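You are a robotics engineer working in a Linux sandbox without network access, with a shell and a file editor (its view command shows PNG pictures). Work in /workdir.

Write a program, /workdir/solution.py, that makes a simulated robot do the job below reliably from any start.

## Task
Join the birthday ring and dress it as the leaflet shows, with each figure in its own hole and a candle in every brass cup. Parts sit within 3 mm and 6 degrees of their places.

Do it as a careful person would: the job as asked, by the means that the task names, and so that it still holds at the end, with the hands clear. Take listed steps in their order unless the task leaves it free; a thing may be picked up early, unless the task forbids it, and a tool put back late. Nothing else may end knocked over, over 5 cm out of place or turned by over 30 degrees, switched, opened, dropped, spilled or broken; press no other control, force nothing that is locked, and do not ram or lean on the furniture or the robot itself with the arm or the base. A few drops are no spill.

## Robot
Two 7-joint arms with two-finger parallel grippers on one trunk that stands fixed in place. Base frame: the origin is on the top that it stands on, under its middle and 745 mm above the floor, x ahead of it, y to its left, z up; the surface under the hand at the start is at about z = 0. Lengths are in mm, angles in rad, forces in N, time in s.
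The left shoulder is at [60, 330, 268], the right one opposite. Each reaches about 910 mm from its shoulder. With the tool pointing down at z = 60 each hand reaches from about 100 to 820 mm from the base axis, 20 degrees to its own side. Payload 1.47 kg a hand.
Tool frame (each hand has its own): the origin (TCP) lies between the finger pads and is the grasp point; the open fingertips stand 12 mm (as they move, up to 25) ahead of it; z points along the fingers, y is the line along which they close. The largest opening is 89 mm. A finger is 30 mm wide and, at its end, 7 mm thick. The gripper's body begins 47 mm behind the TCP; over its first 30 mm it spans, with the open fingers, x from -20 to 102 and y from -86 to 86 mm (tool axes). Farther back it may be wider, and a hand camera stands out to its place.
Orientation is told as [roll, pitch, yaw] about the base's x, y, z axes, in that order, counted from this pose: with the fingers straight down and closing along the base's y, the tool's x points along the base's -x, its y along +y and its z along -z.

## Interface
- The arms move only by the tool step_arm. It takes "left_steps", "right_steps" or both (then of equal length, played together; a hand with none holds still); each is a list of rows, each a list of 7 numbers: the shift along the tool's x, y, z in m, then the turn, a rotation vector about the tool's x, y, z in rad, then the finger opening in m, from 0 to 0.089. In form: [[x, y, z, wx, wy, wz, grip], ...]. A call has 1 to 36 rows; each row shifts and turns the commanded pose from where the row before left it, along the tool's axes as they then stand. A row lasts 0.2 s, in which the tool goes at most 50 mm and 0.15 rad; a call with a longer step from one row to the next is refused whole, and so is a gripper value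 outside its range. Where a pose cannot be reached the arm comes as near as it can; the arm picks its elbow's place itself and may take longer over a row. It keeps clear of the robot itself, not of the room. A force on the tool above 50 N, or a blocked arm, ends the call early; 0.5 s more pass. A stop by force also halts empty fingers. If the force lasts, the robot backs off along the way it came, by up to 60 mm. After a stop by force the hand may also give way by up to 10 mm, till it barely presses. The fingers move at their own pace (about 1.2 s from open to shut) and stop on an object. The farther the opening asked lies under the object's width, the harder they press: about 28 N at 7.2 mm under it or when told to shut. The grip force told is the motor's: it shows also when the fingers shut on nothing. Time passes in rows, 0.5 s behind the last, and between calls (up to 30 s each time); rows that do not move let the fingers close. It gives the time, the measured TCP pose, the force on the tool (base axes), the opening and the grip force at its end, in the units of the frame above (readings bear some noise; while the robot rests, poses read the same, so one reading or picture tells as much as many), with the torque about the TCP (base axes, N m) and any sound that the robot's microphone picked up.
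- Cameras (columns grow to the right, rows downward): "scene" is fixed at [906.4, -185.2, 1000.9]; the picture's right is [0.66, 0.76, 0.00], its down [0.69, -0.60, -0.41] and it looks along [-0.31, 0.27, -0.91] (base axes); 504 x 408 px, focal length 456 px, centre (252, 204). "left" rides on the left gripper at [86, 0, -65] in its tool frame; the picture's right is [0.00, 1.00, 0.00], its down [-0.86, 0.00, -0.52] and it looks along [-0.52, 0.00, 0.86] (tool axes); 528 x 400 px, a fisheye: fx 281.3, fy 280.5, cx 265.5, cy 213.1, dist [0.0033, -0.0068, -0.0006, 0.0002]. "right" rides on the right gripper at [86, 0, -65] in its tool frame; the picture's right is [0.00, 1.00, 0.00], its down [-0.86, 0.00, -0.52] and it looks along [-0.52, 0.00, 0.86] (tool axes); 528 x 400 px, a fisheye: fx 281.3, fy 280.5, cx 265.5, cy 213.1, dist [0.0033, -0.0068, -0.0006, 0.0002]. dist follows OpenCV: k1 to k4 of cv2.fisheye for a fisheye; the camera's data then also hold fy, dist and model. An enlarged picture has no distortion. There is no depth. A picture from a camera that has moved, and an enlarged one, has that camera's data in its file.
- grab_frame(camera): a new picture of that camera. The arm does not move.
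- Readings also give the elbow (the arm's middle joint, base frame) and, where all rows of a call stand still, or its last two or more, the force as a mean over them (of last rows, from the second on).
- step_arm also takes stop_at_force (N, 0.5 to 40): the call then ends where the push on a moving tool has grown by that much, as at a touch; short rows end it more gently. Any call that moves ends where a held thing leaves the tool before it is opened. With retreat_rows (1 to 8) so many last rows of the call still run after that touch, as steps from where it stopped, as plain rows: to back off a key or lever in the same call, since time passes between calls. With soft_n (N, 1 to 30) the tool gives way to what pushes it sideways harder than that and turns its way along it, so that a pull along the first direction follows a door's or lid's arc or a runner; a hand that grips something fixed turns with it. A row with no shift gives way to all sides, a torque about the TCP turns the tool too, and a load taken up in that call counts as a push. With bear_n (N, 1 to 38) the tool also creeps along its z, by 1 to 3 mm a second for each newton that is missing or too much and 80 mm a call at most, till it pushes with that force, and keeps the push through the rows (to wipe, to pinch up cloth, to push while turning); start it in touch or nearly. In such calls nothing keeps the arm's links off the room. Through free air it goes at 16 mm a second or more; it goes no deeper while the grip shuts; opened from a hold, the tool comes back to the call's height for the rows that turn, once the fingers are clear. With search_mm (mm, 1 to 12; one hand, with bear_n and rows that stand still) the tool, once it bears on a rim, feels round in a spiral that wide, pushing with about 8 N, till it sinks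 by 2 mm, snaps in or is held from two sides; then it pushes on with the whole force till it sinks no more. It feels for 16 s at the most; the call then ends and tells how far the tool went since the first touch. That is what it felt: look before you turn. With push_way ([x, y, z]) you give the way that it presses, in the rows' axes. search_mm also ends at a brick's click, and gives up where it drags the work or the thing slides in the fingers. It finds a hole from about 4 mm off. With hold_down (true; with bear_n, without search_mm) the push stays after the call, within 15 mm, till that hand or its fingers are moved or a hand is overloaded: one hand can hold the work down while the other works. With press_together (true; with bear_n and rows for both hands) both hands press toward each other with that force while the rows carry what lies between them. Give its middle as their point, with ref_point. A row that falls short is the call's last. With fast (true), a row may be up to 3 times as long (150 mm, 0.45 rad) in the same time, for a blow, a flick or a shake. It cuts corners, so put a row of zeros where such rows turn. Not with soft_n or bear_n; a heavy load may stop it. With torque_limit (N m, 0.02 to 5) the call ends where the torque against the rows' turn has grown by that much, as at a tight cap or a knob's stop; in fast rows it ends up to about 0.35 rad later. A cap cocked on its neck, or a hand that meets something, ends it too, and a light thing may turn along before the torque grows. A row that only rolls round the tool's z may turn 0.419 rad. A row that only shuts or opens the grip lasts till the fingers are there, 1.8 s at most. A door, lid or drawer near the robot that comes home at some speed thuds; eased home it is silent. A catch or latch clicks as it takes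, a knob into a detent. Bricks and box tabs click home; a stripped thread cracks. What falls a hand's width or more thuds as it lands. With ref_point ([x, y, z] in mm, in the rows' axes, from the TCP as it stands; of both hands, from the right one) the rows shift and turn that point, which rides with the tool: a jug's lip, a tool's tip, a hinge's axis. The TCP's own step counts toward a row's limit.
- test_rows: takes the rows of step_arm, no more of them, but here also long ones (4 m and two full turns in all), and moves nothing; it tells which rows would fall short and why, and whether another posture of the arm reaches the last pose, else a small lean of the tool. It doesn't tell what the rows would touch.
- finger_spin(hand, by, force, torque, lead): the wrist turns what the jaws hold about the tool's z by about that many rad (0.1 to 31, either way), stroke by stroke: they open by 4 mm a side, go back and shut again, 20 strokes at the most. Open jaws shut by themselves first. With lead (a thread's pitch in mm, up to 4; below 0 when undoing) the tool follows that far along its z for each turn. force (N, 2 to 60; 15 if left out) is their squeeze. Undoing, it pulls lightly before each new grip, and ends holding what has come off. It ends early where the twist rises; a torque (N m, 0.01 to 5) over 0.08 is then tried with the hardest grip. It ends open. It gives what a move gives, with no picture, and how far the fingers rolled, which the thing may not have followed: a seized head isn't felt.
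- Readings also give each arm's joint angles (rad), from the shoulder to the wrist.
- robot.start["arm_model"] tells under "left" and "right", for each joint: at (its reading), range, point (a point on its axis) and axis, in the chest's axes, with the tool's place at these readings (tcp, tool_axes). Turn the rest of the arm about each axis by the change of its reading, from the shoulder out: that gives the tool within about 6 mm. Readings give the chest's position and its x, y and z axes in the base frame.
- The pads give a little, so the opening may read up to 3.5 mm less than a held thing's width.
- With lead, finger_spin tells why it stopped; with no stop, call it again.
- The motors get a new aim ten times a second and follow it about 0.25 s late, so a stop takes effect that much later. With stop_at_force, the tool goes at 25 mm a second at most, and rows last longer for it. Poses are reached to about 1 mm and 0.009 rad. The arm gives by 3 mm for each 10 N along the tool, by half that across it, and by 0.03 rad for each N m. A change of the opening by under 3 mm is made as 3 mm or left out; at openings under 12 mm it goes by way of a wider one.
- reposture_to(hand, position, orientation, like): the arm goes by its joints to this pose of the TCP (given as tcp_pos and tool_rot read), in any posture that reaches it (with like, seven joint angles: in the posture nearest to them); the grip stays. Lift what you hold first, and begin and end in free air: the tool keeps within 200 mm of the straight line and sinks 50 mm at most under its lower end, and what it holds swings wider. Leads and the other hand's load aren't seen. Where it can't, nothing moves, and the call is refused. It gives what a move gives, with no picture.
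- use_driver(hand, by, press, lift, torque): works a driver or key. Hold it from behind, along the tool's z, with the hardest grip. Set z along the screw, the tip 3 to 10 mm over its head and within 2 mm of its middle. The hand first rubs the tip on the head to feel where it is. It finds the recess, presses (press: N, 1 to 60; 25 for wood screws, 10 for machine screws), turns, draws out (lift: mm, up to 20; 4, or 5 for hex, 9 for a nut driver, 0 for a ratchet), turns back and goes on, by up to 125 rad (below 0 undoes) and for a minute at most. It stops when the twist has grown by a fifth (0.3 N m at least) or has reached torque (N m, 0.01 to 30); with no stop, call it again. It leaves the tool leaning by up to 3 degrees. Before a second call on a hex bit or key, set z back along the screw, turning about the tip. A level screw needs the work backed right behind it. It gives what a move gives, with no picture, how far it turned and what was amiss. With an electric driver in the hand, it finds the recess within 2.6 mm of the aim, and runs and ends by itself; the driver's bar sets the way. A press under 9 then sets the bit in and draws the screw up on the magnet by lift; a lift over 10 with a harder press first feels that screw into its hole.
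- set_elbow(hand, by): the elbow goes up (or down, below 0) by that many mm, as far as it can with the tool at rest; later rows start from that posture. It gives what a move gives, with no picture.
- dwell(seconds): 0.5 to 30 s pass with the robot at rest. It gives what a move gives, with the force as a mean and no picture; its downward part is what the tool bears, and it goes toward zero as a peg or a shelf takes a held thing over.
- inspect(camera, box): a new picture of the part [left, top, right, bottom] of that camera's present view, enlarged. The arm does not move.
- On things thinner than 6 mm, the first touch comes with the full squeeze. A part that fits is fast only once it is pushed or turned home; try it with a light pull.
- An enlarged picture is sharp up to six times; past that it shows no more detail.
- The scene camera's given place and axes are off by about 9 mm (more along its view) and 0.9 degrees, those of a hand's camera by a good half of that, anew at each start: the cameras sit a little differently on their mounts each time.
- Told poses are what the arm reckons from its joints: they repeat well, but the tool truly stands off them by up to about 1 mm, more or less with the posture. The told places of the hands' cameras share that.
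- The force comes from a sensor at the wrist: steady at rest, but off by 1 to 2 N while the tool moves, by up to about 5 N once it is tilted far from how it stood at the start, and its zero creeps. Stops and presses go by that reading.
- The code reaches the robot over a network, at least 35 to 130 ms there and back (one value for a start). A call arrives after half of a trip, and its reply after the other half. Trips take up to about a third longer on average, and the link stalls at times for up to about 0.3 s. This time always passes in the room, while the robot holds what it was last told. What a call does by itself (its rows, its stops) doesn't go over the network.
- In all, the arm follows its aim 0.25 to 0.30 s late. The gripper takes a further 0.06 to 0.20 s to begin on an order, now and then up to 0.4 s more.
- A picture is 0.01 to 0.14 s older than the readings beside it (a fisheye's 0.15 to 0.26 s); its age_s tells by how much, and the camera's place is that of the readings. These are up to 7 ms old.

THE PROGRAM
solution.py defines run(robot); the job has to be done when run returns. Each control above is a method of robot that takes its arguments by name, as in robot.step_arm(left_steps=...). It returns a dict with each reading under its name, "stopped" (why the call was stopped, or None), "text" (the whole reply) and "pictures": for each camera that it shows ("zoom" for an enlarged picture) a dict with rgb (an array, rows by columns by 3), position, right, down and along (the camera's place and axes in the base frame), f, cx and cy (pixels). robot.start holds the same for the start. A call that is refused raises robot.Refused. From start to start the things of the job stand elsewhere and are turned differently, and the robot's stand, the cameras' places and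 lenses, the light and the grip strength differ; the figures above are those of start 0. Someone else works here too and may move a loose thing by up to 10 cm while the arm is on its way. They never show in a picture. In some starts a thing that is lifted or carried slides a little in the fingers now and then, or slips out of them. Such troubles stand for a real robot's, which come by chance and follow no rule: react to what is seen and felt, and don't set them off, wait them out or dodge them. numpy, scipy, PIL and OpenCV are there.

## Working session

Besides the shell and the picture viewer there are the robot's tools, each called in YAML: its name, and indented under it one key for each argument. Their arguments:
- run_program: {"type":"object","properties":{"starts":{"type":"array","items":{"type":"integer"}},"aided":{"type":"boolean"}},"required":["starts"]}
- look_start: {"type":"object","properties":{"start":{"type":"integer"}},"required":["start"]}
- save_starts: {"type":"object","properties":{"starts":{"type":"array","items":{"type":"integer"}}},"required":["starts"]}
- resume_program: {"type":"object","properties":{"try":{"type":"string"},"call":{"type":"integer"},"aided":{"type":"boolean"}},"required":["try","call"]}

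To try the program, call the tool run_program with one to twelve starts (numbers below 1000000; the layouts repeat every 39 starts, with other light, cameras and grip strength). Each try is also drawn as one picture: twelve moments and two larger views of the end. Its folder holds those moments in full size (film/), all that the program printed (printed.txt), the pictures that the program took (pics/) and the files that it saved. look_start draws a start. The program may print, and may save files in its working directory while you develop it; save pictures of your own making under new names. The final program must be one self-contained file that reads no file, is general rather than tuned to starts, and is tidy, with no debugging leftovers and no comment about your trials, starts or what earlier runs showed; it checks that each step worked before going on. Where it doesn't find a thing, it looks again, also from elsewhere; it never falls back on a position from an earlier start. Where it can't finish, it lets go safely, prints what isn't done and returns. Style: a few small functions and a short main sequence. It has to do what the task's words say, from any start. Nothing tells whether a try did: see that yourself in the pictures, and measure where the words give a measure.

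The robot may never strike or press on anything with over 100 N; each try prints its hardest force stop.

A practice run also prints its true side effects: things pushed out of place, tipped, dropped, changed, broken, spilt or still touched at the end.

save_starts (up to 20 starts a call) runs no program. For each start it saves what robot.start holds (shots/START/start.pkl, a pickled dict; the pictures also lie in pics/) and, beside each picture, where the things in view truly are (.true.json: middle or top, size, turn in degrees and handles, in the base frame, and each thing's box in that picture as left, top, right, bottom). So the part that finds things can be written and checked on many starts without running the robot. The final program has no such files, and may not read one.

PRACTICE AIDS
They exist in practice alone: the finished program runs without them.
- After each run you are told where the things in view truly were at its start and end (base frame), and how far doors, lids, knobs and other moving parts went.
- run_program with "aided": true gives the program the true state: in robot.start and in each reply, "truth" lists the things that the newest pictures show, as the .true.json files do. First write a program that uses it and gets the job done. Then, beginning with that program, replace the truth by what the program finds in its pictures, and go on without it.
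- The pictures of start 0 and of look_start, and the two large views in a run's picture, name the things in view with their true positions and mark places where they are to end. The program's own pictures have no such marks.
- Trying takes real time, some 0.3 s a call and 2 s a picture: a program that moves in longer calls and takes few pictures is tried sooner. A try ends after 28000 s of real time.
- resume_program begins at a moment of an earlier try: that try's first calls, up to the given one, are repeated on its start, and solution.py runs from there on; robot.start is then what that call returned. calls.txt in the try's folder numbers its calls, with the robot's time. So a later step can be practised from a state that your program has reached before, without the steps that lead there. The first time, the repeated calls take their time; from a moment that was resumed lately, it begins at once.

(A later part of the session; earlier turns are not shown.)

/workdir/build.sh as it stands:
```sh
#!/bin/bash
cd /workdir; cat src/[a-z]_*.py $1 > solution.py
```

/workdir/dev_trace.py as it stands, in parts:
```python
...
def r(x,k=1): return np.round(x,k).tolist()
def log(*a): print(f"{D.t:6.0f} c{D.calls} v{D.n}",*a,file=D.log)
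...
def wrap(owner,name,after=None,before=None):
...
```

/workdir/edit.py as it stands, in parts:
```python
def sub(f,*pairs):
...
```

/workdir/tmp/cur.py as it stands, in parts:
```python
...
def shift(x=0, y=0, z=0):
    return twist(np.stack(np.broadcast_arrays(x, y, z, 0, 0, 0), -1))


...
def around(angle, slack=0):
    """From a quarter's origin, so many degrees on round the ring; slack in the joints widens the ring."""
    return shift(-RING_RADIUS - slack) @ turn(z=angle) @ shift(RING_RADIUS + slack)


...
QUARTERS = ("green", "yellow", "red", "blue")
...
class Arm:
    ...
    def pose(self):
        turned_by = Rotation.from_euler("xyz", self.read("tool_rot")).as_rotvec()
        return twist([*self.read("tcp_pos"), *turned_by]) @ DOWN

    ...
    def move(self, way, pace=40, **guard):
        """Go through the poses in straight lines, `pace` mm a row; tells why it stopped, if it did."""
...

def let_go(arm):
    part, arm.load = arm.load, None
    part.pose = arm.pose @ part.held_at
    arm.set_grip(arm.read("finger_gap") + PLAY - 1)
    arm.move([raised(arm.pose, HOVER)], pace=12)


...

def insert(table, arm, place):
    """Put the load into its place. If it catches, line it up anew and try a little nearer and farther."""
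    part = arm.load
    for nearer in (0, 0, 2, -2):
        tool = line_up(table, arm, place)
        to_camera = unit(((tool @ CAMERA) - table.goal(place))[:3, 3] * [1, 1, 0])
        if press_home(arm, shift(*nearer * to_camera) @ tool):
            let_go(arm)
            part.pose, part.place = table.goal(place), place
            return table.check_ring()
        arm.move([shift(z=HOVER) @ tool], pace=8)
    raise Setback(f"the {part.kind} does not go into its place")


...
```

```bash
cd /workdir && cat src/c_see.py src/d_find.py; cat dev_trace.py; cat e54.py; cat e52.py
```

```text
# ------------------------------------------------------------------ pictures

# A colour is log(R / G), log(G * G / (R * B)) and log brightness, less the board's grey.
# Each paint has one or more shades, each with its mean and its spread.
SHADES = [
    ("grey", (0, 0, -.02), (.03, .03, .2)),
    ("paper", (.11, -.06, .36), (.03, .03, .16)),
    ("wood", (.33, -.04, -.4), (.07, .04, .46)),
    ("wood", (.25, -.02, .15), (.03, .03, .15)),
    ("wood", (.21, -.03, .32), (.03, .03, .15)),
    ("wax", (.26, .13, -.22), (.07, .09, .3)),
    ("wax", (.16, .13, .2), (.03, .04, .17)),
    ("green", (-.63, 1.3, -1.44), (.1, .17, .37)),
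    ("green", (-.41, 1.03, -.31), (.07, .16, .24)),
    ("blue", (-.54, -.2, -1.14), (.1, .07, .34)),
    ("blue", (-.34, -.21, -.4), (.14, .05, .31)),
    ("red", (1.42, -1.36, -1.19), (.15, .15, .53)),
    ("red", (1.05, -1.03, -.4), (.12, .12, .22)),
    ("yellow", (.29, .89, -.95), (.05, .21, .41)),
    ("yellow", (.18, .51, .19), (.04, .14, .19)),
    ("brass", (.52, .58, -1.15), (.1, .15, .34)),
    ("brass", (.33, .36, -.37), (.09, .12, .39)),
    ("brass", (.2, .38, .15), (.04, .08, .3)),
    ("brown", (.59, -.11, -1.44), (.08, .09, .28)),
    ("brown", (.38, -.18, -.82), (.06, .04, .25)),
    ("black", (.16, -.08, -1.85), (.08, .07, .33)),
]
PALETTE_LOW, PALETTE_STEP, PALETTE_SIZE = np.float32([-1.1, -2, -2.7]), np.float32([.02, .02, .12]), (160, 200, 30)


@lru_cache(None)
def palette():
    """For each paint, a table of how likely each colour is to be that paint."""
    colours, odds = PALETTE_LOW + PALETTE_STEP * np.indices(PALETTE_SIZE, np.float32).reshape(3, -1).T, {}
    for paint, mean, spread in SHADES:
        distance = (((colours - np.float32(mean)) / np.float32(spread)) ** 2).sum(1)
        odds[paint] = odds.get(paint, 0) + (1 + distance / 8) ** -5.5 / np.float32(np.prod(spread))
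    total = sum(odds.values()) + np.float32(1e-3)
    return {paint: share / total for paint, share in odds.items()}


def project(lens, camera, points):
    """Pixels of points, for a pinhole or a fisheye camera."""
    local = (points - camera[:3, 3]) @ camera[:3, :3]
    if "dist" in lens:
        off_axis = np.hypot(local[..., 0], local[..., 1]) + 1e-9
        angle = np.arctan2(off_axis, local[..., 2])
        scale = angle * (1 + angle ** 2 * np.polyval(lens["dist"][::-1], angle ** 2)) / off_axis
    else:
        scale = 1 / np.maximum(local[..., 2], 10)
    return local[..., :2] * scale[..., None] * [lens["f"], lens.get("fy", lens["f"])] + [lens["cx"] - .5, lens["cy"] - .5]


def sample(image, pixels, outside=0.):
    """The image at rows and columns of pixel places."""
    return cv2.remap(image, pixels.astype(np.float32), None, cv2.INTER_LINEAR, borderValue=[outside] * 3)


def fill(size, outlines, values, ground=0):
    """An image of the convex hulls of pixel sets, each filled with its value, the highest on top."""
    image = np.full(size, ground, np.float32)
    for i in np.argsort(values):
        cv2.fillConvexPoly(image, cv2.convexHull(np.int32(16 * outlines[i] + .5)), float(values[i]), shift=4)
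    return image


def log_colour(rgb, haze):
    red, green, blue = np.log(cv2.GaussianBlur(np.float32(rgb), (0, 0), .7) + haze).transpose(2, 0, 1)
    return np.dstack([red - green, 2 * green - red - blue, (red + green + blue) / 3])


class View:
    """A picture from a hand camera."""

    def __init__(self, picture, arm):
        self.lens, self.arm = picture, arm
        self.told = shift(*picture["position"])
        self.told[:3, :3] = Rotation.from_matrix(np.c_[picture["right"], picture["down"], picture["along"]]).as_matrix()
        self.tool, self.gap, self.load = arm.pose, arm.read("finger_gap"), arm.load
        self.colour, self.tone = log_colour(picture["rgb"], 8), log_colour(picture["rgb"], 60)
        self.size = self.colour.shape[:2]

    @property
    def camera(self):
        return self.told @ self.arm.mount

    @cached_property
    def shades(self):
        """Each pixel's place in the palette."""
        cells = (self.colour - self.arm.grey - PALETTE_LOW) / PALETTE_STEP
        return np.ravel_multi_index(np.int32(cells + .5).transpose(2, 0, 1), PALETTE_SIZE, mode="clip")

    def pixels(self, points):
        return project(self.lens, self.camera, points)

    def shows(self, point):
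        pixel = self.pixels(point)
        return (pixel > 5).all() and (pixel < np.array(self.size[::-1]) - 5).all()

    def scale(self, point):
        """Pixels to the mm at this point."""
        return self.lens["f"] / norm(self.camera[:3, 3] - point, axis=-1)

    def pieces(self, shape, pose):
        return np.split(self.pixels(apply(pose, shape.corners)), shape.breaks)


class Sight:
    """What one view shows of a thing, with the fingers and the other things allowed for."""
    UNSEEN = .4

    def __init__(self, view, thing, others):
        self.view, self.shape = view, thing.shape
        outlines, tops = [], []
        for other in others:
            for (paint, corners), outline in zip(other.shape.pieces, view.pieces(other.shape, other.pose)):
                outlines.append(outline)
                tops.append(999 if paint in self.shape.paints else (corners @ other.pose[2, :3]).max() + other.pose[2, 3])
        if thing is not view.load:
            outlines += [view.pixels(apply(view.tool, grid(*box))) for box in finger_boxes(view.gap) + BODY_BOXES[:1]]
            outlines += view.pieces(view.load.shape, view.tool @ view.load.held_at) if view.load else []
        self.cover = fill(view.size, outlines, tops + [999] * (len(outlines) - len(tops)), ground=-99)
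        self.paint = sum(palette()[paint][view.shades] for paint in self.shape.paints)
        hidden = np.float32(self.UNSEEN) * (self.cover > RACK_TOP + 1)
        self.evidence = np.where(self.cover > 900, hidden, np.maximum(self.paint, hidden))

    def backing(self, poses):
        """For each pose, how much of its own paint the thing would cover, less how much of others."""
        points = apply(poses, self.shape.cloud)
        pixels, scales = self.view.pixels(points), self.view.scale(points)
        gains = sample(self.evidence, pixels, self.UNSEEN) - self.UNSEEN
        if not self.shape.is_round:
            return (gains * scales ** 2).mean(1)
        spread = (pixels - pixels.mean(1, keepdims=True)) / scales[..., None]
        return gains.mean(1) * np.sqrt(abs(np.linalg.det(spread.swapaxes(1, 2) @ spread)))

    def outline(self, pose, spacing):
        """Points on the thing's visible edges, the way outward there, and the paint they bound (or "hole")."""
        shape, view = self.shape, self.view
        pieces = view.pieces(shape, pose)
        loops = [(paint, corners[cv2.convexHull(np.float32(pixels), returnPoints=False)[:, 0]])
                 for (paint, corners), pixels in zip(shape.pieces, pieces)]
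        if unit((view.camera - pose)[:3, 3]) @ pose[:3, 2] > .4:
            loops += [("hole", rim[::-1]) for rim in shape.rims]
        starts = apply(pose, np.vstack([loop for _, loop in loops]))
        ends = apply(pose, np.vstack([np.r_[loop[1:], loop[:1]] for _, loop in loops]))
        lengths = norm(ends - starts, axis=1) + 1e-9
        marks = np.arange(0, lengths.sum() - 1e-6, spacing)
        edge = np.searchsorted(lengths.cumsum(), marks)
        points = ends[edge] + (starts - ends)[edge] * ((lengths.cumsum()[edge] - marks) / lengths[edge])[:, None]
        outward = unit(view.pixels(ends) - view.pixels(starts))[edge] @ [[0, -1], [1, 0]]
        beside = view.pixels(points) + np.array([-2, 2.2])[:, None, None] * outward
        inside = sample(fill(view.size, pieces, [1] * len(pieces)), beside)[1] > .5
        paints = np.repeat([paint for paint, _ in loops], [len(loop) for _, loop in loops])[edge]
        keep = (sample(self.cover, beside, 999).max(0) < points[:, 2] + 1.5) & ((paints == "hole") | ~inside)
        return points[keep], outward[keep], paints[keep]

    def edges(self, pose, reach):
        """Match the outline to edges within `reach` mm: points, normals, pixels found and their weights."""
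        scale = self.view.scale(apply(pose, self.shape.middle[None])[0])
        points, outward, paints = self.outline(pose, max(self.shape.radius / 40, 1.5 / scale))
        if len(points) < 8:
            return None
        pixels, reach = self.view.pixels(points), max(reach * scale, 1.5)
        offsets = np.arange(-np.ceil(reach) - 1.5, np.ceil(reach) + 1.6, .5)
        lines = pixels[:, None] + offsets[:, None] * outward[:, None]
        tone, paint = sample(self.view.tone, lines), sample(self.paint, lines - outward[:, None])
        rise = (tone[:, 4:] - tone[:, :-4]) * [1, .7, .5]
        painted, on_rim = np.isin(paints, list(self.shape.paints)), paints == "hole"
        strength = norm(rise, axis=2) * np.where(painted[:, None], .4 + .6 * paint[:, :-4], 1)
        strength[on_rim] = np.maximum(rise[on_rim, :, 2], 0)
        offsets, rows = offsets[2:-2], np.arange(len(points))
        best = (strength * np.exp(-.5 * (offsets / reach) ** 2)).argmax(1).clip(1, len(offsets) - 2)
        before, peak, after = strength[rows, best - 1], strength[rows, best], strength[rows, best + 1]
        found = offsets[best] + (.25 * (before - after) / np.minimum(before - 2 * peak + after, -1e-6)).clip(-.5, .5)
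        return points, outward / scale, pixels + found[:, None] * outward, (peak / .05).clip(0, 1) ** 2


def fit(sights, pose, frame, leeway, reaches=(4, 3, 2, 1.3, .8), mount_leeway=()):
    """Move the pose till its outlines lie on the edges in the pictures; gives it and how well they do.

    leeway is how freely it may shift and turn in `frame`. With mount_leeway the
    camera's seat on its hand is fitted, too.
    """
    arm, leeway = sights[0].view.arm, np.r_[leeway, mount_leeway]
    mount, change, fitted, support = arm.mount, np.zeros(len(leeway)), pose, 0

    def misses(change, matches):
        moved = frame @ twist(change[:6]) @ inv(frame) @ pose @ inv(fitted)
        if mount_leeway:
            arm.mount = mount @ twist(change[6:])
        return np.concatenate([((view.pixels(apply(moved, points)) - found) * normals).sum(1)
                               for view, (points, normals, found, _) in matches])

    for reach in reaches:
        matches = [(sight.view, match) for sight in sights if (match := sight.edges(fitted, reach))]
        if not matches:
            return pose, 0
        weights, miss = np.concatenate([match[3] for _, match in matches]), misses(change, matches)
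        slope = np.array([(misses(change + nudge, matches) - miss) * 1e4 for nudge in np.eye(len(change)) * 1e-4])
        step = np.zeros(len(change))
        for _ in range(3):
            weighted = slope * weights / (1 + ((miss + step @ slope) * 3 / reach) ** 2)
            step = -np.linalg.solve(weighted @ slope.T + np.diag(leeway ** -2.), weighted @ miss + change / leeway ** 2)
        change = change + step
        blur = np.concatenate([np.hypot(.35, .6 * norm(match[1], axis=1)) for _, match in matches])
        support = np.mean(weights * np.exp(-.5 * (misses(change, matches) / blur) ** 2))
        fitted = frame @ twist(change[:6]) @ inv(frame) @ pose
    return fitted, support


def plausible(shape, poses):
    """Whether a thing in these poses is neither sunk into the table nor afloat."""
    lowest = (poses[..., 2, :3] @ shape.corners.T).min(-1) + poses[..., 2, 3]
    return (lowest > -5) & (lowest < 50)


def climb(sights, poses, leeway):
    """Jog the most promising poses till their paint is best backed; the best come first."""
    def backing(poses):
        return np.where(plausible(sights[0].shape, poses), sum(sight.backing(poses) for sight in sights), -1e9)

    poses = poses[np.argsort(-backing(poses))[:30]]
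    for size in np.geomspace(1, .15, 16):
        frames = centred(sights[0].shape, poses)
        jogs = twist(rng.normal(size=(8, len(poses), 6)) * leeway * size)
        tries = np.r_[poses[None], frames @ jogs @ inv(frames) @ poses]
        scores = backing(tries.reshape(-1, 4, 4)).reshape(9, -1)
        poses = tries[scores.argmax(0), np.arange(len(poses))]
    return poses[np.argsort(-scores.max(0))]


# ------------------------------------------------------------ finding things

FLAT = np.array([1, 1, 1e-3, 1e-5, 1e-5, .02])
LIKELY, GOOD, SURE = .35, .55, .68


def centred(shape, poses):
    """Upright frames at the middles of a shape in these poses."""
    return shift(*np.moveaxis(apply(poses, shape.middle[None])[..., 0, :], -1, 0))


def quality(sights, pose, support):
    """How sure it is that the thing is there: its edges fit and its paint shows; 0 to 1."""
    shown = [0] * 10
    for sight in sights:
        points = apply(pose, sight.shape.cloud)
        pixels = sight.view.pixels(points)[None]
        shown += list(sample(sight.paint, pixels)[sample(sight.cover, pixels, 999) < points[:, 2]])
    return np.sqrt(support * min(1.3 * np.mean(shown), 1))


def refine(sights, pose):
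    """Fit a part freely, but take it as standing straight where it nearly does."""
    shape = sights[0].shape
    sights = [sight for sight in sights if sight.view.shows(centred(shape, pose)[:3, 3])]
    if not sights:
        return pose, 0
    pose, support = fit(sights, pose, centred(shape, pose), [3, 3, 3, .15, .15, .15], (5, 4, 3, 2, 1.3, .8))
    if tilt(pose) < 100 / shape.radius:
        frame = centred(shape, pose)
        straight = frame @ twist(swing(pose[:3, 2], UP)) @ inv(frame) @ pose
        straight, as_good = fit(sights, straight, frame, [2, 2, 2, 1e-5, 1e-5, .05], (1.3, .8))
        if as_good > .95 * support:
            pose, support = straight, as_good
    return pose, quality(sights, pose, support) * plausible(shape, pose) * (.8 if tilt(pose) > 150 else 1)


def search_near(sights, spot, spread):
    """The best fit of a part about this spot, however it may stand or lie."""
    shape, count = sights[0].shape, 1200
    sights = [sight for sight in sights if sight.view.shows(spot)]
    if len(sights) < 2:
        return None, 0
    guesses = []
    for steepest, turning in ((0, [0, 0, 1]), (135 if shape.is_round else 30, [1, 1, 1])):
        around_z, lean, spin = rng.uniform(0, [360, steepest, 360], (count, 3)).T
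        poses = (shift(*rng.normal(spot, spread, (count, 3)).T) @ turn(z=around_z) @ turn(y=lean) @ turn(z=spin)
                 @ shift(*-rng.choice(shape.cloud, count).T))
        for pose in climb(sights, poses, np.r_[5, 5, 5, np.multiply(turning, 8 / shape.radius)]):
            axes = [2] if shape.is_round else [0, 2]
            if len(guesses) < 2 + steepest / 30 and all(norm((pose - old)[:3, axes]) > .3 for old in guesses):
                guesses.append(pose)
    best = surest(refine(sights, pose) for pose in guesses)
    middle = best[0] @ shift(*shape.middle)
    jogs = [turn(x=180), *twist(rng.normal(size=(3, 6)) * [2, 2, 2, .1, .1, .1])]
    return surest([best] + [refine(sights, middle @ jog @ shift(*-shape.middle)) for jog in jogs])


def surest(finds):
    return max(finds, key=lambda found: found[1])


def search(sights, board, leaflet):
    """Fits of a part at the likeliest spots all over the table, the surest first."""
    def printed(points):
        x, y, _ = apply(inv(leaflet @ LEAFLET_LEAN), points).T
        return (x < 5) & (abs(y) < 210)

    spots = apply(board, grid(range(-300, 260, 5), range(-520, 520, 5), (13, 26, 48)))
    evidence = sum(sample(cv2.blur(sight.evidence, (5, 5)), sight.view.pixels(spots).reshape(112, -1, 2),
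                          Sight.UNSEEN) for sight in sights).ravel() * ~printed(spots)
    finds = []
    for _ in range(7):
        spot = spots[evidence.argmax()]
        evidence[norm((spots - spot)[:, :2], axis=1) < 25] = 0
        nearest = sorted((sight for sight in sights if sight.view.shows(spot)), key=lambda sight: -sight.view.scale(spot))
        pose, sureness = search_near(nearest[:5], spot, 4)
        if sureness > LIKELY and not printed(apply(pose, sights[0].shape.middle[None])):
            finds.append((pose, sureness))
            if sureness > SURE:
                break
    return sorted(finds, key=lambda found: -found[1])


def search_flat(sights, poses):
    """The best fit of something large that stands flat on the table."""
    pose = climb(sights, poses, 2 * FLAT * [8, 8, 1, 1, 1, 1])[0]
    pose, support = fit(sights, pose, centred(sights[0].shape, pose), 10 * FLAT, (16, 16, 10, 10, 6, 4, 3))
    if quality(sights, pose, support) < .2:
        raise Setback("the board, the leaflet or the ring cannot be made out")
    return pose


import pickle, time, traceback, builtins
class Cap(Exception): pass
class D: setbacks=0; best=0; t=0; n=0; table=None; q=0; sup=0; truth=[]; calls=0; depth=0
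def r(x,k=1): return np.round(x,k).tolist()
def log(*a): print(f"{D.t:6.0f} c{D.calls} v{D.n}",*a,file=D.log)
def desc(p): return None if p is None else f"{r(p[:3,3])} t{tilt(p):.0f} h{heading(p):.1f}"
def vs(t,pose=None):
    pose=t.pose if pose is None else pose
    key={'cup':'candle cup','candle':'birthday candle'}.get(t.kind,t.kind)
    c=[x for x in D.truth if key in x['name']]
    if not c or pose is None: return ''
    mid=apply(pose,t.shape.middle[None])[0]; x=min(c,key=lambda x:norm(mid-x['centre']))
    return f"[err {r(mid-x['centre'])} true tilt {x['tilt']}]"
class Spy:
    def __init__(s,rb): s.rb=rb; s.start=rb.start; s.Refused=rb.Refused
    def __getattr__(s,n):
        def f(**k):
            D.calls+=1
            if D.calls>1400 or D.setbacks>6: raise Cap()
            o=getattr(s.rb,n)(**k); D.t=o.get('time',D.t); D.truth=o.get('truth') or D.truth
            if o.get('stopped') or 'bear_n' in k or 'hud' in o.get('text',''):
                side='left' if 'left_steps' in k else 'right'
                log('  ',n,{a:b for a,b in k.items() if a in('bear_n','stop_at_force')},'stopped:',o.get('stopped'),o.get(side+'_tcp_pos'),o.get(side+'_force'),o.get(side+'_finger_gap'),o.get('sound',''))
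            return o
        return f
def safe(f,*a,**k):
    try: return f(*a,**k) if f else None
    except Exception as e: log('shim error',repr(e))
def wrap(owner,name,after=None,before=None):
    g=globals(); f=getattr(owner,name) if owner else g[name]
    def w(*a,**k):
        b=safe(before,*a,**k); t0=time.process_time()
        try: o=f(*a,**k)
        except Setback as e:
            if not hasattr(e,'seen'): e.seen=1; D.setbacks+=1; log('!! SETBACK in',name,e,f'q={D.q:.2f}')
            raise
        D.dt=time.process_time()-t0
        safe(after,o,b,*a,**k)
        return o
    setattr(owner,name,w) if owner else g.__setitem__(name,w)
def rec(v,b,arm,target=None,radius=None):
    D.n+=1; T=D.table; lens={k:x for k,x in v.lens.items() if k!='rgb'}
    jpg=cv2.imencode('.jpg',v.lens['rgb'],[cv2.IMWRITE_JPEG_QUALITY,96,cv2.IMWRITE_JPEG_SAMPLING_FACTOR,cv2.IMWRITE_JPEG_SAMPLING_FACTOR_444])[1]
    things=[T.board,T.leaflet,*T.parts]
    pickle.dump(dict(n=D.n,side=arm.side,lens=lens,jpg=jpg,tool=v.tool,joints=[a.joints for a in T.arms],gap=v.gap,mount=arm.mount,grey=arm.grey,target=target,radius=radius,truth=D.truth,why=[f.name for f in traceback.extract_stack()],
        load=things.index(arm.load) if arm.load else None,world=[(t.kind,t.pose,bool(t.place),t.held_at) for t in things]),D.rec); D.rec.flush()
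def delta(a,b,frame): return r(untwist(inv(frame)@b@inv(a)@frame)*[1,1,1,57.3,57.3,57.3])
wrap(None,'snap',rec)
wrap(None,'quality',lambda o,b,s,p,sup:(setattr(D,'q',o),setattr(D,'sup',sup),setattr(D,'pose',p)))
wrap(None,'surest',lambda o,b,f:setattr(D,'q',o[1]))
wrap(None,'fit',lambda o,b,*a,**k:setattr(D,'best',max(D.best,o[1])))
wrap(None,'refine',lambda o,b,*a:setattr(D,'ref',o))
wrap(Table,'__init__',lambda o,b,T,rb:setattr(D,'table',T))
wrap(Table,'calibrate',lambda o,b,T:log('calibrated',desc(T.green.pose),vs(T.green),[r(untwist(a.mount)*[1,1,1,57,57,57]) for a in T.arms]))
wrap(Table,'find',lambda o,b,T,p,v:log('  find',p.kind,desc(p.pose),vs(p)) if T.surveyed or p.pose is None or tilt(p.pose)>10 else None)
Table.surveyed=False
wrap(Table,'survey',lambda o,b,T:(setattr(T,'surveyed',True),log('survey',f'{D.dt:.0f}s board',desc(T.board.pose),'leaflet',desc(T.leaflet.pose))))
wrap(Table,'locate',lambda o,b,T,p:log('  locate',p.kind,desc(p.pose),f'q={D.q:.2f}',vs(p)))
wrap(Table,'follow_ring',lambda o,b,T,v:log('  ring',len(v),delta(b,T.green.pose,shift(*T.centre())),f'q={D.q:.2f}'),lambda T,v:T.green.pose)
wrap(Table,'fills',lambda o,b,T,p,pose,pl:log('  fills',o,p.kind,pl.quarter,r(apply(inv(T.goal(pl))@pose,p.shape.middle[None])[0]-p.shape.middle),f't{tilt(pose):.0f} h{heading(inv(T.goal(pl))@pose)*(not p.shape.is_round):.1f} q={D.q:.2f}',vs(p,pose)) if p.place and not o or o and (p is D.last or not p.place) else None)
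wrap(None,'press_home',lambda o,b,a,t:log('  pressed',o,r((a.pose-t)[:3,3])))
wrap(Arm,'rest',lambda o,b,a,h:log('  rest failed',a.side,r(a.read('joint angles'),2)) if norm((a.pose-a.home)[:3,3])>30 else None)
wrap(Table,'check_ring'); wrap(Table,'look'); wrap(Arm,'travel'); wrap(Arm,'step')
wrap(Arm,'move',lambda o,b,a,w,**k:log('   fell short',a.side,r(untwist(inv(a.pose)@w[-1]),2),r(a.read('joint angles'),2)) if o=='it fell short' else None)
wrap(None,'advance',None,lambda T,p:log('== advance',p.kind,p.quarter))
def planned(o,b,T,p,s,g,limit=np.inf):
    if not o.arm: return log('  no plan',p.kind,len(g),f'limit {limit:.0f} {D.dt:.0f}s')
    h=o.held_at
    log('  plan',p.kind,len(g),o.arm.side,f'cost {o.cost:.1f} lean {tilt(o.tool@DOWN):.0f} phi {np.degrees(np.arctan2(h[0,2],-h[2,2])):.0f} w{o.width:.1f} d{(inv(h)@shift(z=fingertip(o.width)))[:3,3].round()} {D.dt:.0f}s')
wrap(None,'best_plan',planned)
wrap(None,'take',lambda o,b,T,p,pl:(setattr(D,'last',p),log('  took',p.kind,delta(b,D.pose,centred(p.shape,b)),f'q={D.q:.2f} gap',pl.arm.read('finger_gap'))),lambda T,p,pl:p.pose)
wrap(None,'see_load',lambda o,b,a:log('  load',delta(b,a.load.held_at,shift(z=15)),f's={D.best:.2f} gap',a.read('finger_gap'),vs(a.load,a.pose@a.load.held_at)),lambda a:(setattr(D,'best',0),a.load.held_at)[1])
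wrap(None,'line_up',lambda o,b,T,a,p:log('  lined up',r(o[:3,3]),f'lean {tilt(o@DOWN):.0f}',r(a.read('joint angles'))))
for n in ('insert','set_down','best_tool','move_aside','put_away'): wrap(None,n,None,(lambda n:lambda *a,**k:log('  ',n) if n not in('insert','best_tool') else None)(n))
_run=run
def run(robot):
    D.log=open('log.txt','w',buffering=1); D.rec=open('rec.pkl','wb'); D.last=None; cv2.setNumThreads(1)
    try: _run(Spy(robot))
    except Cap: log('CAPPED')
    except Exception: log('CRASH',traceback.format_exc())
    log('END',f'cpu {time.process_time():.0f}s')
from rp import *
import os
S=[]
for run in sorted(os.listdir('runs')):
    if run[:3] not in sys.argv[1:]: continue
    R=records(run);prev=None;o={}
    for n,d in R.items():
        if prev is not None and 'check_ring' in prev['why'] and 'check_ring' not in d['why']:
            W=d['world'];G=W[2][1];cnt=sum(w[2] for w in W[2:])
            if cnt>=3: o[cnt]=(inv(G@around(180))@W[4][1])[:2,3]
        prev=d
    s=[o.get(k,[np.nan]*2) for k in range(3,16)];S.append(s);print(run[4:].ljust(9),' '.join('%4.1f'%x[1] for x in s),' radial %.1f'%np.nanmean([x[0] for x in s]))
S=np.array(S)[...,1];print('rms',np.sqrt(np.nanmean(S**2,0)).round(1));print('step',np.nanstd(np.diff(S),0).round(1));print('mean',np.nanmean(S,0).round(1))
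from rp import *
import os
for run in sorted(os.listdir('runs')):
    if run[:3] not in sys.argv[1:]: continue
    R=records(run);d=R[max(R)];W=d['world'];G=W[2][1];o=[];hs=[];g0=next(e for e in R.values() if 'calibrate' not in e['why'])['world'][2][1]
    for k in (1,2,3):
        nom=G@around(90*k);P=W[2+k][1]
        pts=np.r_[[SHAPES['green'].middle],[around(a)[:3,3] for a in(-22.5,22.5)]]
        o.append(norm((apply(P,pts)-apply(nom,pts))[:,:2],axis=1).max());hs.append(heading(inv(nom)@P))
    ab=max(norm((W[2+k][1]-g0@around(90*k))[:2,3]) for k in range(4))
    print(run,'rel',np.round(o,1),np.round(hs,1),'abs %.1f'%ab)
```

```bash
cd /workdir && ls runs | tail -30; ls runs/025_start141; python3 e54.py 025; python3 e52.py 025; cat edit.py
```

```text
021_start88
021_start93
021_start98
022_start110
022_start82
023_start100
023_start103
023_start105
023_start107
023_start111
023_start112
023_start113
023_start115
023_start80
023_start88
023_start93
023_start98
024_start120
025_start122
025_start123
025_start125
025_start133
025_start135
025_start138
025_start140
025_start141
025_start145
025_start147
025_start148
025_start153
calls.txt
film
film.png
log.txt
pics
printed.txt
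rec.pkl
solution.py
start122  -0.1  0.3  1.8  0.9  0.7  0.5 -0.1 -0.1 -0.3  0.2  0.5  0.4  0.8  radial 0.2
start123  -0.5  1.5  1.4  1.6  1.3  1.8  1.6  1.6  1.1  0.9  0.5  0.4  0.1  radial 0.3
start125  -0.3 -0.1 -0.1  0.5  1.5  1.3  1.5  2.3  1.9  1.9  1.8  1.9  2.0  radial 0.8
start133  -0.4  0.9  1.0  1.1  0.0  0.4 -0.2  0.2  1.0 -0.1 -0.4 -0.1  0.3  radial 0.4
start135  -2.1 -1.7 -1.6 -1.3 -1.8 -2.1 -1.6 -0.4 -0.5 -0.5 -0.4 -0.4 -0.6  radial 0.3
start138   1.0  0.0  0.3  0.6  0.5  0.5  0.6  1.5  1.2  1.0  1.1  1.5  1.4  radial 0.7
start140  -1.0  0.4 -0.2  0.4  0.1  0.1  0.0 -0.2 -0.4  0.2  0.4  0.4  0.7  radial 0.4
start141  -0.6 -0.3 -0.4 -0.7 -0.3 -0.7  0.2  0.7  0.5  0.5  0.4  0.4  0.2  radial 1.4
start145  -1.1  1.4  1.3  1.5  0.9  0.9  0.4  0.7  0.6  0.2  0.2  0.4  0.5  radial 0.4
start147  -0.2 -0.1 -0.4 -0.1 -0.4 -0.4 -1.1 -1.3 -1.8 -1.3 -0.9 -1.0 -0.8  radial 0.9
start148  -0.3 -0.8 -0.4 -0.6 -0.5 -1.3 -1.8 -1.2 -1.3 -0.6 -0.2 -0.2 -0.8  radial 0.6
start153   1.3  1.2  0.7  0.5 -0.8 -0.9 -2.1 -1.5 -1.5 -1.0 -1.1 -1.3 -1.0  radial 0.9
rms [0.9 0.9 1.  0.9 0.9 1.1 1.2 1.2 1.1 0.9 0.8 0.9 0.9]
step [1.  0.5 0.4 0.6 0.3 0.6 0.4 0.3 0.5 0.3 0.2 0.3]
mean [-0.4  0.2  0.3  0.4  0.1  0.  -0.2  0.2  0.   0.1  0.2  0.2  0.2]
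025_start122 rel [1.  0.8 0.4] [0.4 0.1 0.4] abs 5.5
025_start123 rel [0.9 0.9 1. ] [ 0.6 -0.3  0.3] abs 2.4
025_start125 rel [1.3 2.3 1.4] [1.2 0.4 0.4] abs 5.6
025_start133 rel [0.4 0.3 0.3] [-0.2  0.1  0.2] abs 2.7
025_start135 rel [0.4 0.8 1.1] [-0.5 -0.3 -0.4] abs 3.7
025_start138 rel [0.7 1.8 1.8] [ 0.4 -0.   1. ] abs 1.4
025_start140 rel [1.  0.8 0.4] [0.4 0.3 0.3] abs 1.5
025_start141 rel [1.5 1.6 0.7] [0.2 0.2 0.6] abs 2.0
025_start145 rel [0.4 1.1 0.8] [ 0.3 -0.1 -0. ] abs 1.5
025_start147 rel [1.6 1.3 1.2] [-0.5  0.  -0.6] abs 1.8
025_start148 rel [1.  0.8 1.1] [-0.4 -0.1 -0.5] abs 4.5
025_start153 rel [1.7 2.1 1.4] [-0.5  0.6 -0.8] abs 5.7
def sub(f,*pairs):
    f=f if '.' in f else __import__('glob').glob(f'/workdir/src/{f}_*.py')[0]; s=open(f).read()
    for a,b in zip(pairs[::2],pairs[1::2]):
        if isinstance(a,tuple):
            i=s.index(a[0]);j=s.index(a[1],i) if a[1] else len(s);s=s[:i]+b+s[j:]
        else:
            assert s.count(a)==1,(f,a,s.count(a));s=s.replace(a,b)
    open(f,'w').write(s)
```

```bash
cd /workdir && export OMP_NUM_THREADS=1 && cp -r src tmp/src_025 && python3 - <<'E'
from edit import sub
sub('f', '''def insert(table, arm, place):''', '''def draw_round(table, arm, place):
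    """Play in the joints lets the ring go askew; ease it back by the part that the hand holds in it."""
    skew = (inv(table.green.pose @ around(180)) @ table.quarters["red"].pose)[1, 3]
    if place.kind not in QUARTERS and abs(skew) > 1:
        side = np.sign(place.offset[1, 3])
        joint = table.quarters[place.quarter].pose @ around(45 * side)
        inward = np.clip(.8 * skew, -2, 2) * side * (-1) ** QUARTERS.index(place.quarter)
        arm.move([shift(*-inward * joint[:2, 0], .5) @ arm.pose], pace=1, stop_at_force=5)


def insert(table, arm, place):''',
'''            let_go(arm)
            part.pose, part.place''', '''            draw_round(table, arm, place)
            let_go(arm)
            part.pose, part.place''')
sub('dev_trace.py', "wrap(Arm,'rest'", """wrap(None,'draw_round',lambda o,b,T,a,p:log('  draw',p.kind,p.quarter,'skew %.2f'%(inv(T.green.pose@around(180))@T.quarters['red'].pose)[1,3],'moved',r((a.pose-b)[:3,3],2)) if p.kind not in QUARTERS else None,lambda T,a,p:a.pose)
wrap(Arm,'rest'""")
E
./build.sh dev_trace.py; python3 -c "import solution"; python3 e54.py 022 023 024
```

```text
start110   0.7  0.0  0.3  0.2  0.4  0.2 -0.7  0.5  0.3  0.2  0.0  0.1  0.4  radial 0.5
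start82   -1.2 -0.5 -0.3  0.7  0.8  0.4  1.0 -0.2 -0.3 -0.5 -0.3 -0.2  0.0  radial 0.3
start100  -1.5 -2.7 -2.4 -1.5 -1.8 -1.6 -3.9 -4.8 -4.2 -4.1 -4.4 -4.2 -2.8  radial 1.1
start103   1.4  1.5  1.6  1.5  1.4  1.2  1.8  1.5  0.0 -0.2 -0.7 -1.0 -0.4  radial 0.6
start105  -1.0 -1.8  0.3  0.0 -0.3 -0.5 -0.6 -1.0 -0.6 -0.1  0.2  0.2 -0.0  radial 0.3
start107   2.1  2.3  3.3  2.8  2.5  2.4  2.3  2.1  2.1  2.7  1.8  2.3  2.7  radial 1.0
start111   0.1  0.7  0.1  0.3  0.3  0.5  1.8  1.5  0.2  0.2  0.3  0.4  0.2  radial 0.9
start112  -0.5  1.7  2.6  2.8  2.7  2.9  3.1  2.9  3.0  2.8  3.1  3.0  3.0  radial 0.5
start113   0.8  1.5  2.0  2.2  1.7  0.9  1.5  0.6  0.3  0.6  0.2  1.1  0.6  radial 0.5
start115   0.8 -0.2  0.9  0.7  1.2  1.2  0.3  0.3 -0.5 -0.3  0.6  0.8  0.0  radial -0.0
start80   -2.4 -2.4 -2.5 -2.0 -2.2 -2.3 -1.8 -1.4 -1.3 -1.9 -2.0 -1.9 -2.2  radial 0.5
start88   -1.6 -0.4 -0.4 -0.6 -1.2 -0.8 -0.9 -1.4 -0.8 -1.2 -1.1 -0.8 -0.8  radial 0.6
start93   -0.5  0.8  0.7  0.5  0.5  0.6  0.2  0.8 -0.1  0.2  0.6  0.4  0.4  radial 0.6
start98    0.1  0.6  0.1 -0.6 -0.6 -0.3  0.3 -0.2  0.7 -0.1 -0.4 -0.7 -0.6  radial 1.7
start120  -0.5 -1.4 -1.3 -1.3 -1.5 -1.2 -1.4 -2.0 -1.9 -2.1 -2.4 -2.9 -2.0  radial 1.0
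rms [1.2 1.5 1.6 1.5 1.5 1.4 1.8 1.8 1.6 1.7 1.7 1.8 1.5]
step [0.9 0.7 0.5 0.3 0.3 0.8 0.6 0.7 0.4 0.4 0.3 0.5]
mean [-0.2 -0.   0.3  0.4  0.3  0.2  0.2 -0.1 -0.2 -0.2 -0.3 -0.2 -0.1]
```

run_program:
  starts: [112,107]
  aided: true

```text
start 112: the program ran to its end; ended at 544 s after 218 calls; force stops 0; side effects: br red is still touched; picture: runs/026_start112/film.png
truly, at the start (base frame, mm): yellow ring quarter middle [469.0, -265.0, 19.0], turned 90.0 degrees; red ring quarter middle [589.0, -39.0, 19.0], turned 115.0 degrees; blue ring quarter middle [318.0, -333.0, 19.0], turned -30.0 degrees; brass candle cup middle [442.0, 7.0, 23.0], turned 116.0 degrees; brass candle cup middle [581.0, 230.0, 23.0], turned -132.0 degrees; brass candle cup middle [598.0, 164.0, 23.0], turned 111.0 degrees; brass candle cup middle [542.0, 290.0, 23.0], turned -85.0 degrees; birthday candle middle [370.0, 94.0, 49.0], turned 90.0 degrees; birthday candle middle [370.0, 148.0, 49.0], turned 90.0 degrees; birthday candle middle [370.0, 202.0, 49.0], turned 90.0 degrees; birthday candle middle [370.0, 256.0, 49.0], turned 90.0 degrees; turned toadstool figure middle [550.0, 350.0, 29.0], turned -169.0 degrees; turned fir figure middle [403.0, -159.0, 44.0], turned -25.0 degrees; turned acorn figure middle [603.0, 317.0, 39.0], turned 11.0 degrees; turned gnome figure middle [405.0, 331.0, 36.0], turned 9.0 degrees; birthday ring leaflet middle [194.0, 39.0, 133.0], turned 90.0 degrees
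truly, at the end (base frame, mm): yellow ring quarter middle [444.0, -122.0, 19.0], turned 179.0 degrees; red ring quarter middle [515.0, -51.0, 19.0], turned -90.0 degrees; blue ring quarter middle [318.0, -333.0, 19.0], turned -30.0 degrees; brass candle cup middle [531.0, -164.0, 23.0], turned 171.0 degrees; brass candle cup middle [581.0, 230.0, 23.0], turned -132.0 degrees; brass candle cup middle [598.0, 164.0, 23.0], turned 111.0 degrees; brass candle cup middle [542.0, 290.0, 23.0], turned -85.0 degrees; birthday candle middle [370.0, 94.0, 49.0], turned 90.0 degrees; birthday candle middle [370.0, 148.0, 49.0], turned 90.0 degrees; birthday candle middle [370.0, 202.0, 49.0], turned 90.0 degrees; birthday candle middle [370.0, 256.0, 49.0], turned 90.0 degrees; turned toadstool figure middle [550.0, 350.0, 29.0], turned -169.0 degrees; turned fir figure middle [364.0, -185.0, 44.0], turned -21.0 degrees; turned acorn figure middle [603.0, 317.0, 39.0], turned 11.0 degrees; turned gnome figure middle [405.0, 331.0, 36.0], turned 9.0 degrees; birthday ring kit board middle [475.0, -50.0, 12.0], turned 90.0 degrees

start 107: the program ran to its end; ended at 379 s after 143 calls; force stops 0; side effects: br red is still touched; picture: runs/026_start107/film.png
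truly, at the start (base frame, mm): yellow ring quarter middle [577.0, -80.0, 19.0], turned 168.0 degrees; red ring quarter middle [658.0, -334.0, 19.0], turned 136.0 degrees; blue ring quarter middle [368.0, -451.0, 19.0], turned -33.0 degrees; brass candle cup middle [696.0, -170.0, 13.0], turned -121.0 degrees; brass candle cup middle [557.0, 166.0, 23.0], turned 61.0 degrees; brass candle cup middle [620.0, 209.0, 23.0], turned 156.0 degrees; brass candle cup middle [600.0, 102.0, 25.0], turned -39.0 degrees; birthday candle middle [420.0, -6.0, 49.0], turned 90.0 degrees; birthday candle middle [420.0, 48.0, 49.0], turned 90.0 degrees; birthday candle middle [420.0, 102.0, 49.0], turned 90.0 degrees; birthday candle middle [420.0, 156.0, 49.0], turned 90.0 degrees; turned toadstool figure middle [510.0, 102.0, 40.0], turned 90.0 degrees; turned fir figure middle [462.0, -5.0, 44.0], turned -52.0 degrees; turned acorn figure middle [650.0, 71.0, 39.0], turned -67.0 degrees; turned gnome figure middle [510.0, 48.0, 47.0], turned 90.0 degrees; birthday ring leaflet middle [233.0, -95.0, 133.0], turned 89.0 degrees
truly, at the end (base frame, mm): yellow ring quarter middle [497.0, -220.0, 19.0], turned -179.0 degrees; red ring quarter middle [566.0, -148.0, 19.0], turned -89.0 degrees; blue ring quarter middle [368.0, -451.0, 19.0], turned -33.0 degrees; brass candle cup middle [696.0, -170.0, 13.0], turned -121.0 degrees; brass candle cup middle [557.0, 166.0, 23.0], turned 61.0 degrees; brass candle cup middle [620.0, 209.0, 23.0], turned 156.0 degrees; brass candle cup middle [600.0, 102.0, 25.0], turned -39.0 degrees; birthday candle middle [420.0, -6.0, 49.0], turned 90.0 degrees; birthday candle middle [420.0, 48.0, 49.0], turned 90.0 degrees; birthday candle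 middle [420.0, 102.0, 49.0], turned 90.0 degrees; birthday candle middle [420.0, 156.0, 49.0], turned 90.0 degrees; turned toadstool figure middle [510.0, 102.0, 40.0], turned 90.0 degrees; turned fir figure middle [462.0, -5.0, 44.0], turned -52.0 degrees; turned acorn figure middle [650.0, 71.0, 39.0], turned -66.0 degrees; turned gnome figure middle [510.0, 48.0, 47.0], turned 90.0 degrees; birthday ring kit board middle [525.0, -150.0, 12.0], turned 90.0 degrees
```

```bash
cd /workdir && tail -22 runs/026_start107/log.txt | cut -c1-200
```

```text
    ~~~~~~~^^^^^^^^^^^^^^^^^^^^^^^^^^^^
  File "solution.py", line 1402, in w
    try: o=f(*a,**k)
           ~^^^^^^^^
  File "solution.py", line 1319, in advance
    insert(table, plan.arm, place)
    ~~~~~~^^^^^^^^^^^^^^^^^^^^^^^^
  File "solution.py", line 1402, in w
    try: o=f(*a,**k)
           ~^^^^^^^^
  File "solution.py", line 1248, in insert
    draw_round(table, arm, place)
    ~~~~~~~~~~^^^^^^^^^^^^^^^^^^^
  File "solution.py", line 1402, in w
    try: o=f(*a,**k)
           ~^^^^^^^^
  File "solution.py", line 1233, in draw_round
    skew = (inv(table.green.pose @ around(180)) @ table.quarters["red"].pose)[1, 3]
            ~~~~~~~~~~~~~~~~~~~~~~~~~~~~~~~~~~~~^~~~~~~~~~~~~~~~~~~~~~~~~~~~
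ValueError: matmul: Input operand 1 does not have enough dimensions (has 0, gufunc core with signature (n?,k),(k,m?)->(n?,m?) requires 1)

   378 c143 v42 END cpu 88s
```

```bash
cd /workdir && export OMP_NUM_THREADS=1 && python3 - <<'E'
from edit import sub
sub('f', '''    if place.kind not in QUARTERS and abs(skew) > 1:''', '''    if abs(skew) > 1:''',
'''            draw_round(table, arm, place)
''','''            if part.shape.is_round:
                draw_round(table, arm, place)
''')
E
./build.sh dev_trace.py; python3 -c "import solution"; grep -n -A22 "^def draw_round" solution.py
```

```text
1231:def draw_round(table, arm, place):
1232-    """Play in the joints lets the ring go askew; ease it back by the part that the hand holds in it."""
1233-    skew = (inv(table.green.pose @ around(180)) @ table.quarters["red"].pose)[1, 3]
1234-    if abs(skew) > 1:
1235-        side = np.sign(place.offset[1, 3])
1236-        joint = table.quarters[place.quarter].pose @ around(45 * side)
1237-        inward = np.clip(.8 * skew, -2, 2) * side * (-1) ** QUARTERS.index(place.quarter)
1238-        arm.move([shift(*-inward * joint[:2, 0], .5) @ arm.pose], pace=1, stop_at_force=5)
1239-
1240-
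1241-def insert(table, arm, place):
1242-    """Put the load into its place. If it catches, line it up anew and try a little nearer and farther."""
1243-    part = arm.load
1244-    for nearer in (0, 0, 2, -2):
1245-        tool = line_up(table, arm, place)
1246-        to_camera = unit(((tool @ CAMERA) - table.goal(place))[:3, 3] * [1, 1, 0])
1247-        if press_home(arm, shift(*nearer * to_camera) @ tool):
1248-            if part.shape.is_round:
1249-                draw_round(table, arm, place)
1250-            let_go(arm)
1251-            part.pose, part.place = table.goal(place), place
1252-            return table.check_ring()
1253-        arm.move([shift(z=HOVER) @ tool], pace=8)
```

run_program:
  starts: [112,107]
  aided: true

```text
start 112: the program ran to its end; ended at 1864 s after 889 calls; force stops 0; side effects: none; picture: runs/027_start112/film.png
truly, at the start (base frame, mm): yellow ring quarter middle [469.0, -265.0, 19.0], turned 90.0 degrees; red ring quarter middle [589.0, -39.0, 19.0], turned 115.0 degrees; blue ring quarter middle [318.0, -333.0, 19.0], turned -30.0 degrees; brass candle cup middle [442.0, 7.0, 23.0], turned 116.0 degrees; brass candle cup middle [581.0, 230.0, 23.0], turned -132.0 degrees; brass candle cup middle [598.0, 164.0, 23.0], turned 111.0 degrees; brass candle cup middle [542.0, 290.0, 23.0], turned -85.0 degrees; birthday candle middle [370.0, 94.0, 49.0], turned 90.0 degrees; birthday candle middle [370.0, 148.0, 49.0], turned 90.0 degrees; birthday candle middle [370.0, 202.0, 49.0], turned 90.0 degrees; birthday candle middle [370.0, 256.0, 49.0], turned 90.0 degrees; turned toadstool figure middle [550.0, 350.0, 29.0], turned -169.0 degrees; turned fir figure middle [403.0, -159.0,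 44.0], turned -25.0 degrees; turned acorn figure middle [603.0, 317.0, 39.0], turned 11.0 degrees; turned gnome figure middle [405.0, 331.0, 36.0], turned 9.0 degrees; birthday ring leaflet middle [194.0, 39.0, 133.0], turned 90.0 degrees
truly, at the end (base frame, mm): yellow ring quarter middle [445.0, -120.0, 19.0], turned -180.0 degrees; red ring quarter middle [516.0, -50.0, 19.0], turned -91.0 degrees; blue ring quarter middle [446.0, 20.0, 19.0], turned 0.0 degrees; brass candle cup middle [373.0, -20.0, 31.0], turned 120.0 degrees; brass candle cup middle [519.0, -80.0, 31.0], turned -172.0 degrees; brass candle cup middle [415.0, -122.0, 31.0], turned 53.0 degrees; brass candle cup middle [476.0, 22.0, 31.0], turned -127.0 degrees; birthday candle middle [374.0, -20.0, 71.0], turned 79.0 degrees; birthday candle middle [415.0, -122.0, 71.0], turned 43.0 degrees; birthday candle middle [519.0, -81.0, 71.0], turned 151.0 degrees; birthday candle middle [476.0, 22.0, 71.0], turned 88.0 degrees; turned toadstool figure middle [373.0, -80.0, 46.0], turned 112.0 degrees; turned fir figure middle [475.0, -123.0, 52.0], turned -8.0 degrees; turned acorn figure middle [519.0, -20.0, 47.0], turned -38.0 degrees; turned gnome figure middle [416.0, 23.0, 53.0], turned -20.0 degrees
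Setback: the candle does not go into its place.

start 107: the program ran to its end; ended at 1549 s after 716 calls; force stops 0; side effects: none; picture: runs/027_start107/film.png
truly, at the start (base frame, mm): yellow ring quarter middle [577.0, -80.0, 19.0], turned 168.0 degrees; red ring quarter middle [658.0, -334.0, 19.0], turned 136.0 degrees; blue ring quarter middle [368.0, -451.0, 19.0], turned -33.0 degrees; brass candle cup middle [696.0, -170.0, 13.0], turned -121.0 degrees; brass candle cup middle [557.0, 166.0, 23.0], turned 61.0 degrees; brass candle cup middle [620.0, 209.0, 23.0], turned 156.0 degrees; brass candle cup middle [600.0, 102.0, 25.0], turned -39.0 degrees; birthday candle middle [420.0, -6.0, 49.0], turned 90.0 degrees; birthday candle middle [420.0, 48.0, 49.0], turned 90.0 degrees; birthday candle middle [420.0, 102.0, 49.0], turned 90.0 degrees; birthday candle middle [420.0, 156.0, 49.0], turned 90.0 degrees; turned toadstool figure middle [510.0, 102.0, 40.0], turned 90.0 degrees; turned fir figure middle [462.0, -5.0, 44.0], turned -52.0 degrees; turned acorn figure middle [650.0, 71.0, 39.0], turned -67.0 degrees; turned gnome figure middle [510.0, 48.0, 47.0], turned 90.0 degrees; birthday ring leaflet middle [233.0, -95.0, 133.0], turned 89.0 degrees
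truly, at the end (base frame, mm): yellow ring quarter middle [497.0, -219.0, 19.0], turned -180.0 degrees; red ring quarter middle [567.0, -148.0, 19.0], turned -89.0 degrees; blue ring quarter middle [495.0, -78.0, 19.0], turned 0.0 degrees; brass candle cup middle [467.0, -221.0, 31.0], turned 144.0 degrees; brass candle cup middle [569.0, -178.0, 31.0], turned 23.0 degrees; brass candle cup middle [526.0, -75.0, 31.0], turned 112.0 degrees; brass candle cup middle [423.0, -118.0, 31.0], turned -83.0 degrees; birthday candle middle [424.0, -118.0, 71.0], turned 76.0 degrees; birthday candle middle [467.0, -222.0, 71.0], turned 108.0 degrees; birthday candle middle [569.0, -178.0, 71.0], turned 43.0 degrees; birthday candle middle [525.0, -75.0, 71.0], turned 93.0 degrees; turned toadstool figure middle [424.0, -179.0, 46.0], turned 54.0 degrees; turned fir figure middle [527.0, -221.0, 52.0], turned -95.0 degrees; turned acorn figure middle [569.0, -118.0, 47.0], turned -96.0 degrees; turned gnome figure middle [466.0, -75.0, 53.0], turned 94.0 degrees
```

```bash
cd /workdir; for s in 112 107; do grep -E "draw|SETBACK" runs/027_start$s/log.txt; done; python3 e54.py 027; grep -n "SETBACK" runs/027_start112/log.txt
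```

```text
   687 c294 v76   draw cup green skew 0.33 moved [0.0, 0.0, 0.0]
   762 c337 v87   draw cup yellow skew 0.30 moved [0.0, 0.0, 0.0]
   843 c381 v98   draw cup red skew 0.36 moved [0.0, 0.0, 0.0]
   928 c422 v107   draw cup blue skew 0.27 moved [0.0, 0.0, 0.0]
  1036 c476 v121   draw toadstool green skew 0.58 moved [0.0, 0.0, 0.0]
  1105 c515 v130   draw fir yellow skew 0.11 moved [0.0, 0.0, 0.0]
  1185 c559 v141   draw acorn red skew 0.43 moved [0.0, 0.0, 0.0]
  1269 c600 v150   draw gnome blue skew 0.25 moved [0.0, 0.0, 0.0]
  1351 c641 v159   draw candle green skew 1.01 moved [-0.1, 0.1, 0.0]
  1423 c680 v168   draw candle yellow skew 1.53 moved [0.1, 0.2, 0.0]
  1550 c759 v187 !! SETBACK in insert the candle does not go into its place q=0.90
  1745 c833 v210   draw candle red skew 1.21 moved [0.7, -0.4, -0.1]
  1824 c873 v219   draw candle blue skew 1.11 moved [-0.8, -0.1, -0.2]
   589 c251 v67   draw cup green skew 2.56 moved [-1.1, 1.1, 0.8]
   663 c289 v76   draw cup yellow skew 0.50 moved [0.0, 0.0, 0.0]
   745 c327 v85   draw cup red skew -0.55 moved [0.0, 0.0, 0.0]
   831 c367 v94   draw cup blue skew -0.90 moved [0.0, 0.0, 0.0]
   922 c411 v103   draw toadstool green skew -1.05 moved [0.0, -0.2, 0.0]
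  1018 c459 v115   draw fir yellow skew -0.81 moved [0.0, 0.0, 0.0]
  1082 c496 v124   draw acorn red skew -1.43 moved [-0.1, 0.2, 0.0]
  1162 c536 v133   draw gnome blue skew -0.80 moved [0.0, 0.0, 0.0]
  1248 c579 v142   draw candle green skew -1.33 moved [0.3, -0.2, 0.0]
  1340 c621 v151   draw candle yellow skew -0.56 moved [0.0, 0.0, 0.0]
  1435 c663 v160   draw candle red skew -0.22 moved [0.0, 0.0, 0.0]
  1509 c700 v169   draw candle blue skew -0.69 moved [0.0, 0.0, 0.0]
start107   0.7  2.6  0.5 -0.5 -0.9 -1.1 -0.8 -1.4 -0.8 -1.3 -0.6 -0.2 -0.7  radial 0.9
start112  -0.6  0.3  0.3  0.4  0.3  0.6  0.1  0.4  0.2  1.0  1.5  1.2  1.1  radial 0.7
rms [0.6 1.8 0.4 0.5 0.7 0.8 0.6 1.1 0.6 1.2 1.1 0.9 0.9]
step [0.5 1.  0.6 0.1 0.2 0.4 0.5 0.4 0.6 0.1 0.3 0.2]
mean [ 0.   1.4  0.4 -0.1 -0.3 -0.2 -0.4 -0.5 -0.3 -0.2  0.5  0.5  0.2]
218:  1550 c759 v187 !! SETBACK in insert the candle does not go into its place q=0.90
```

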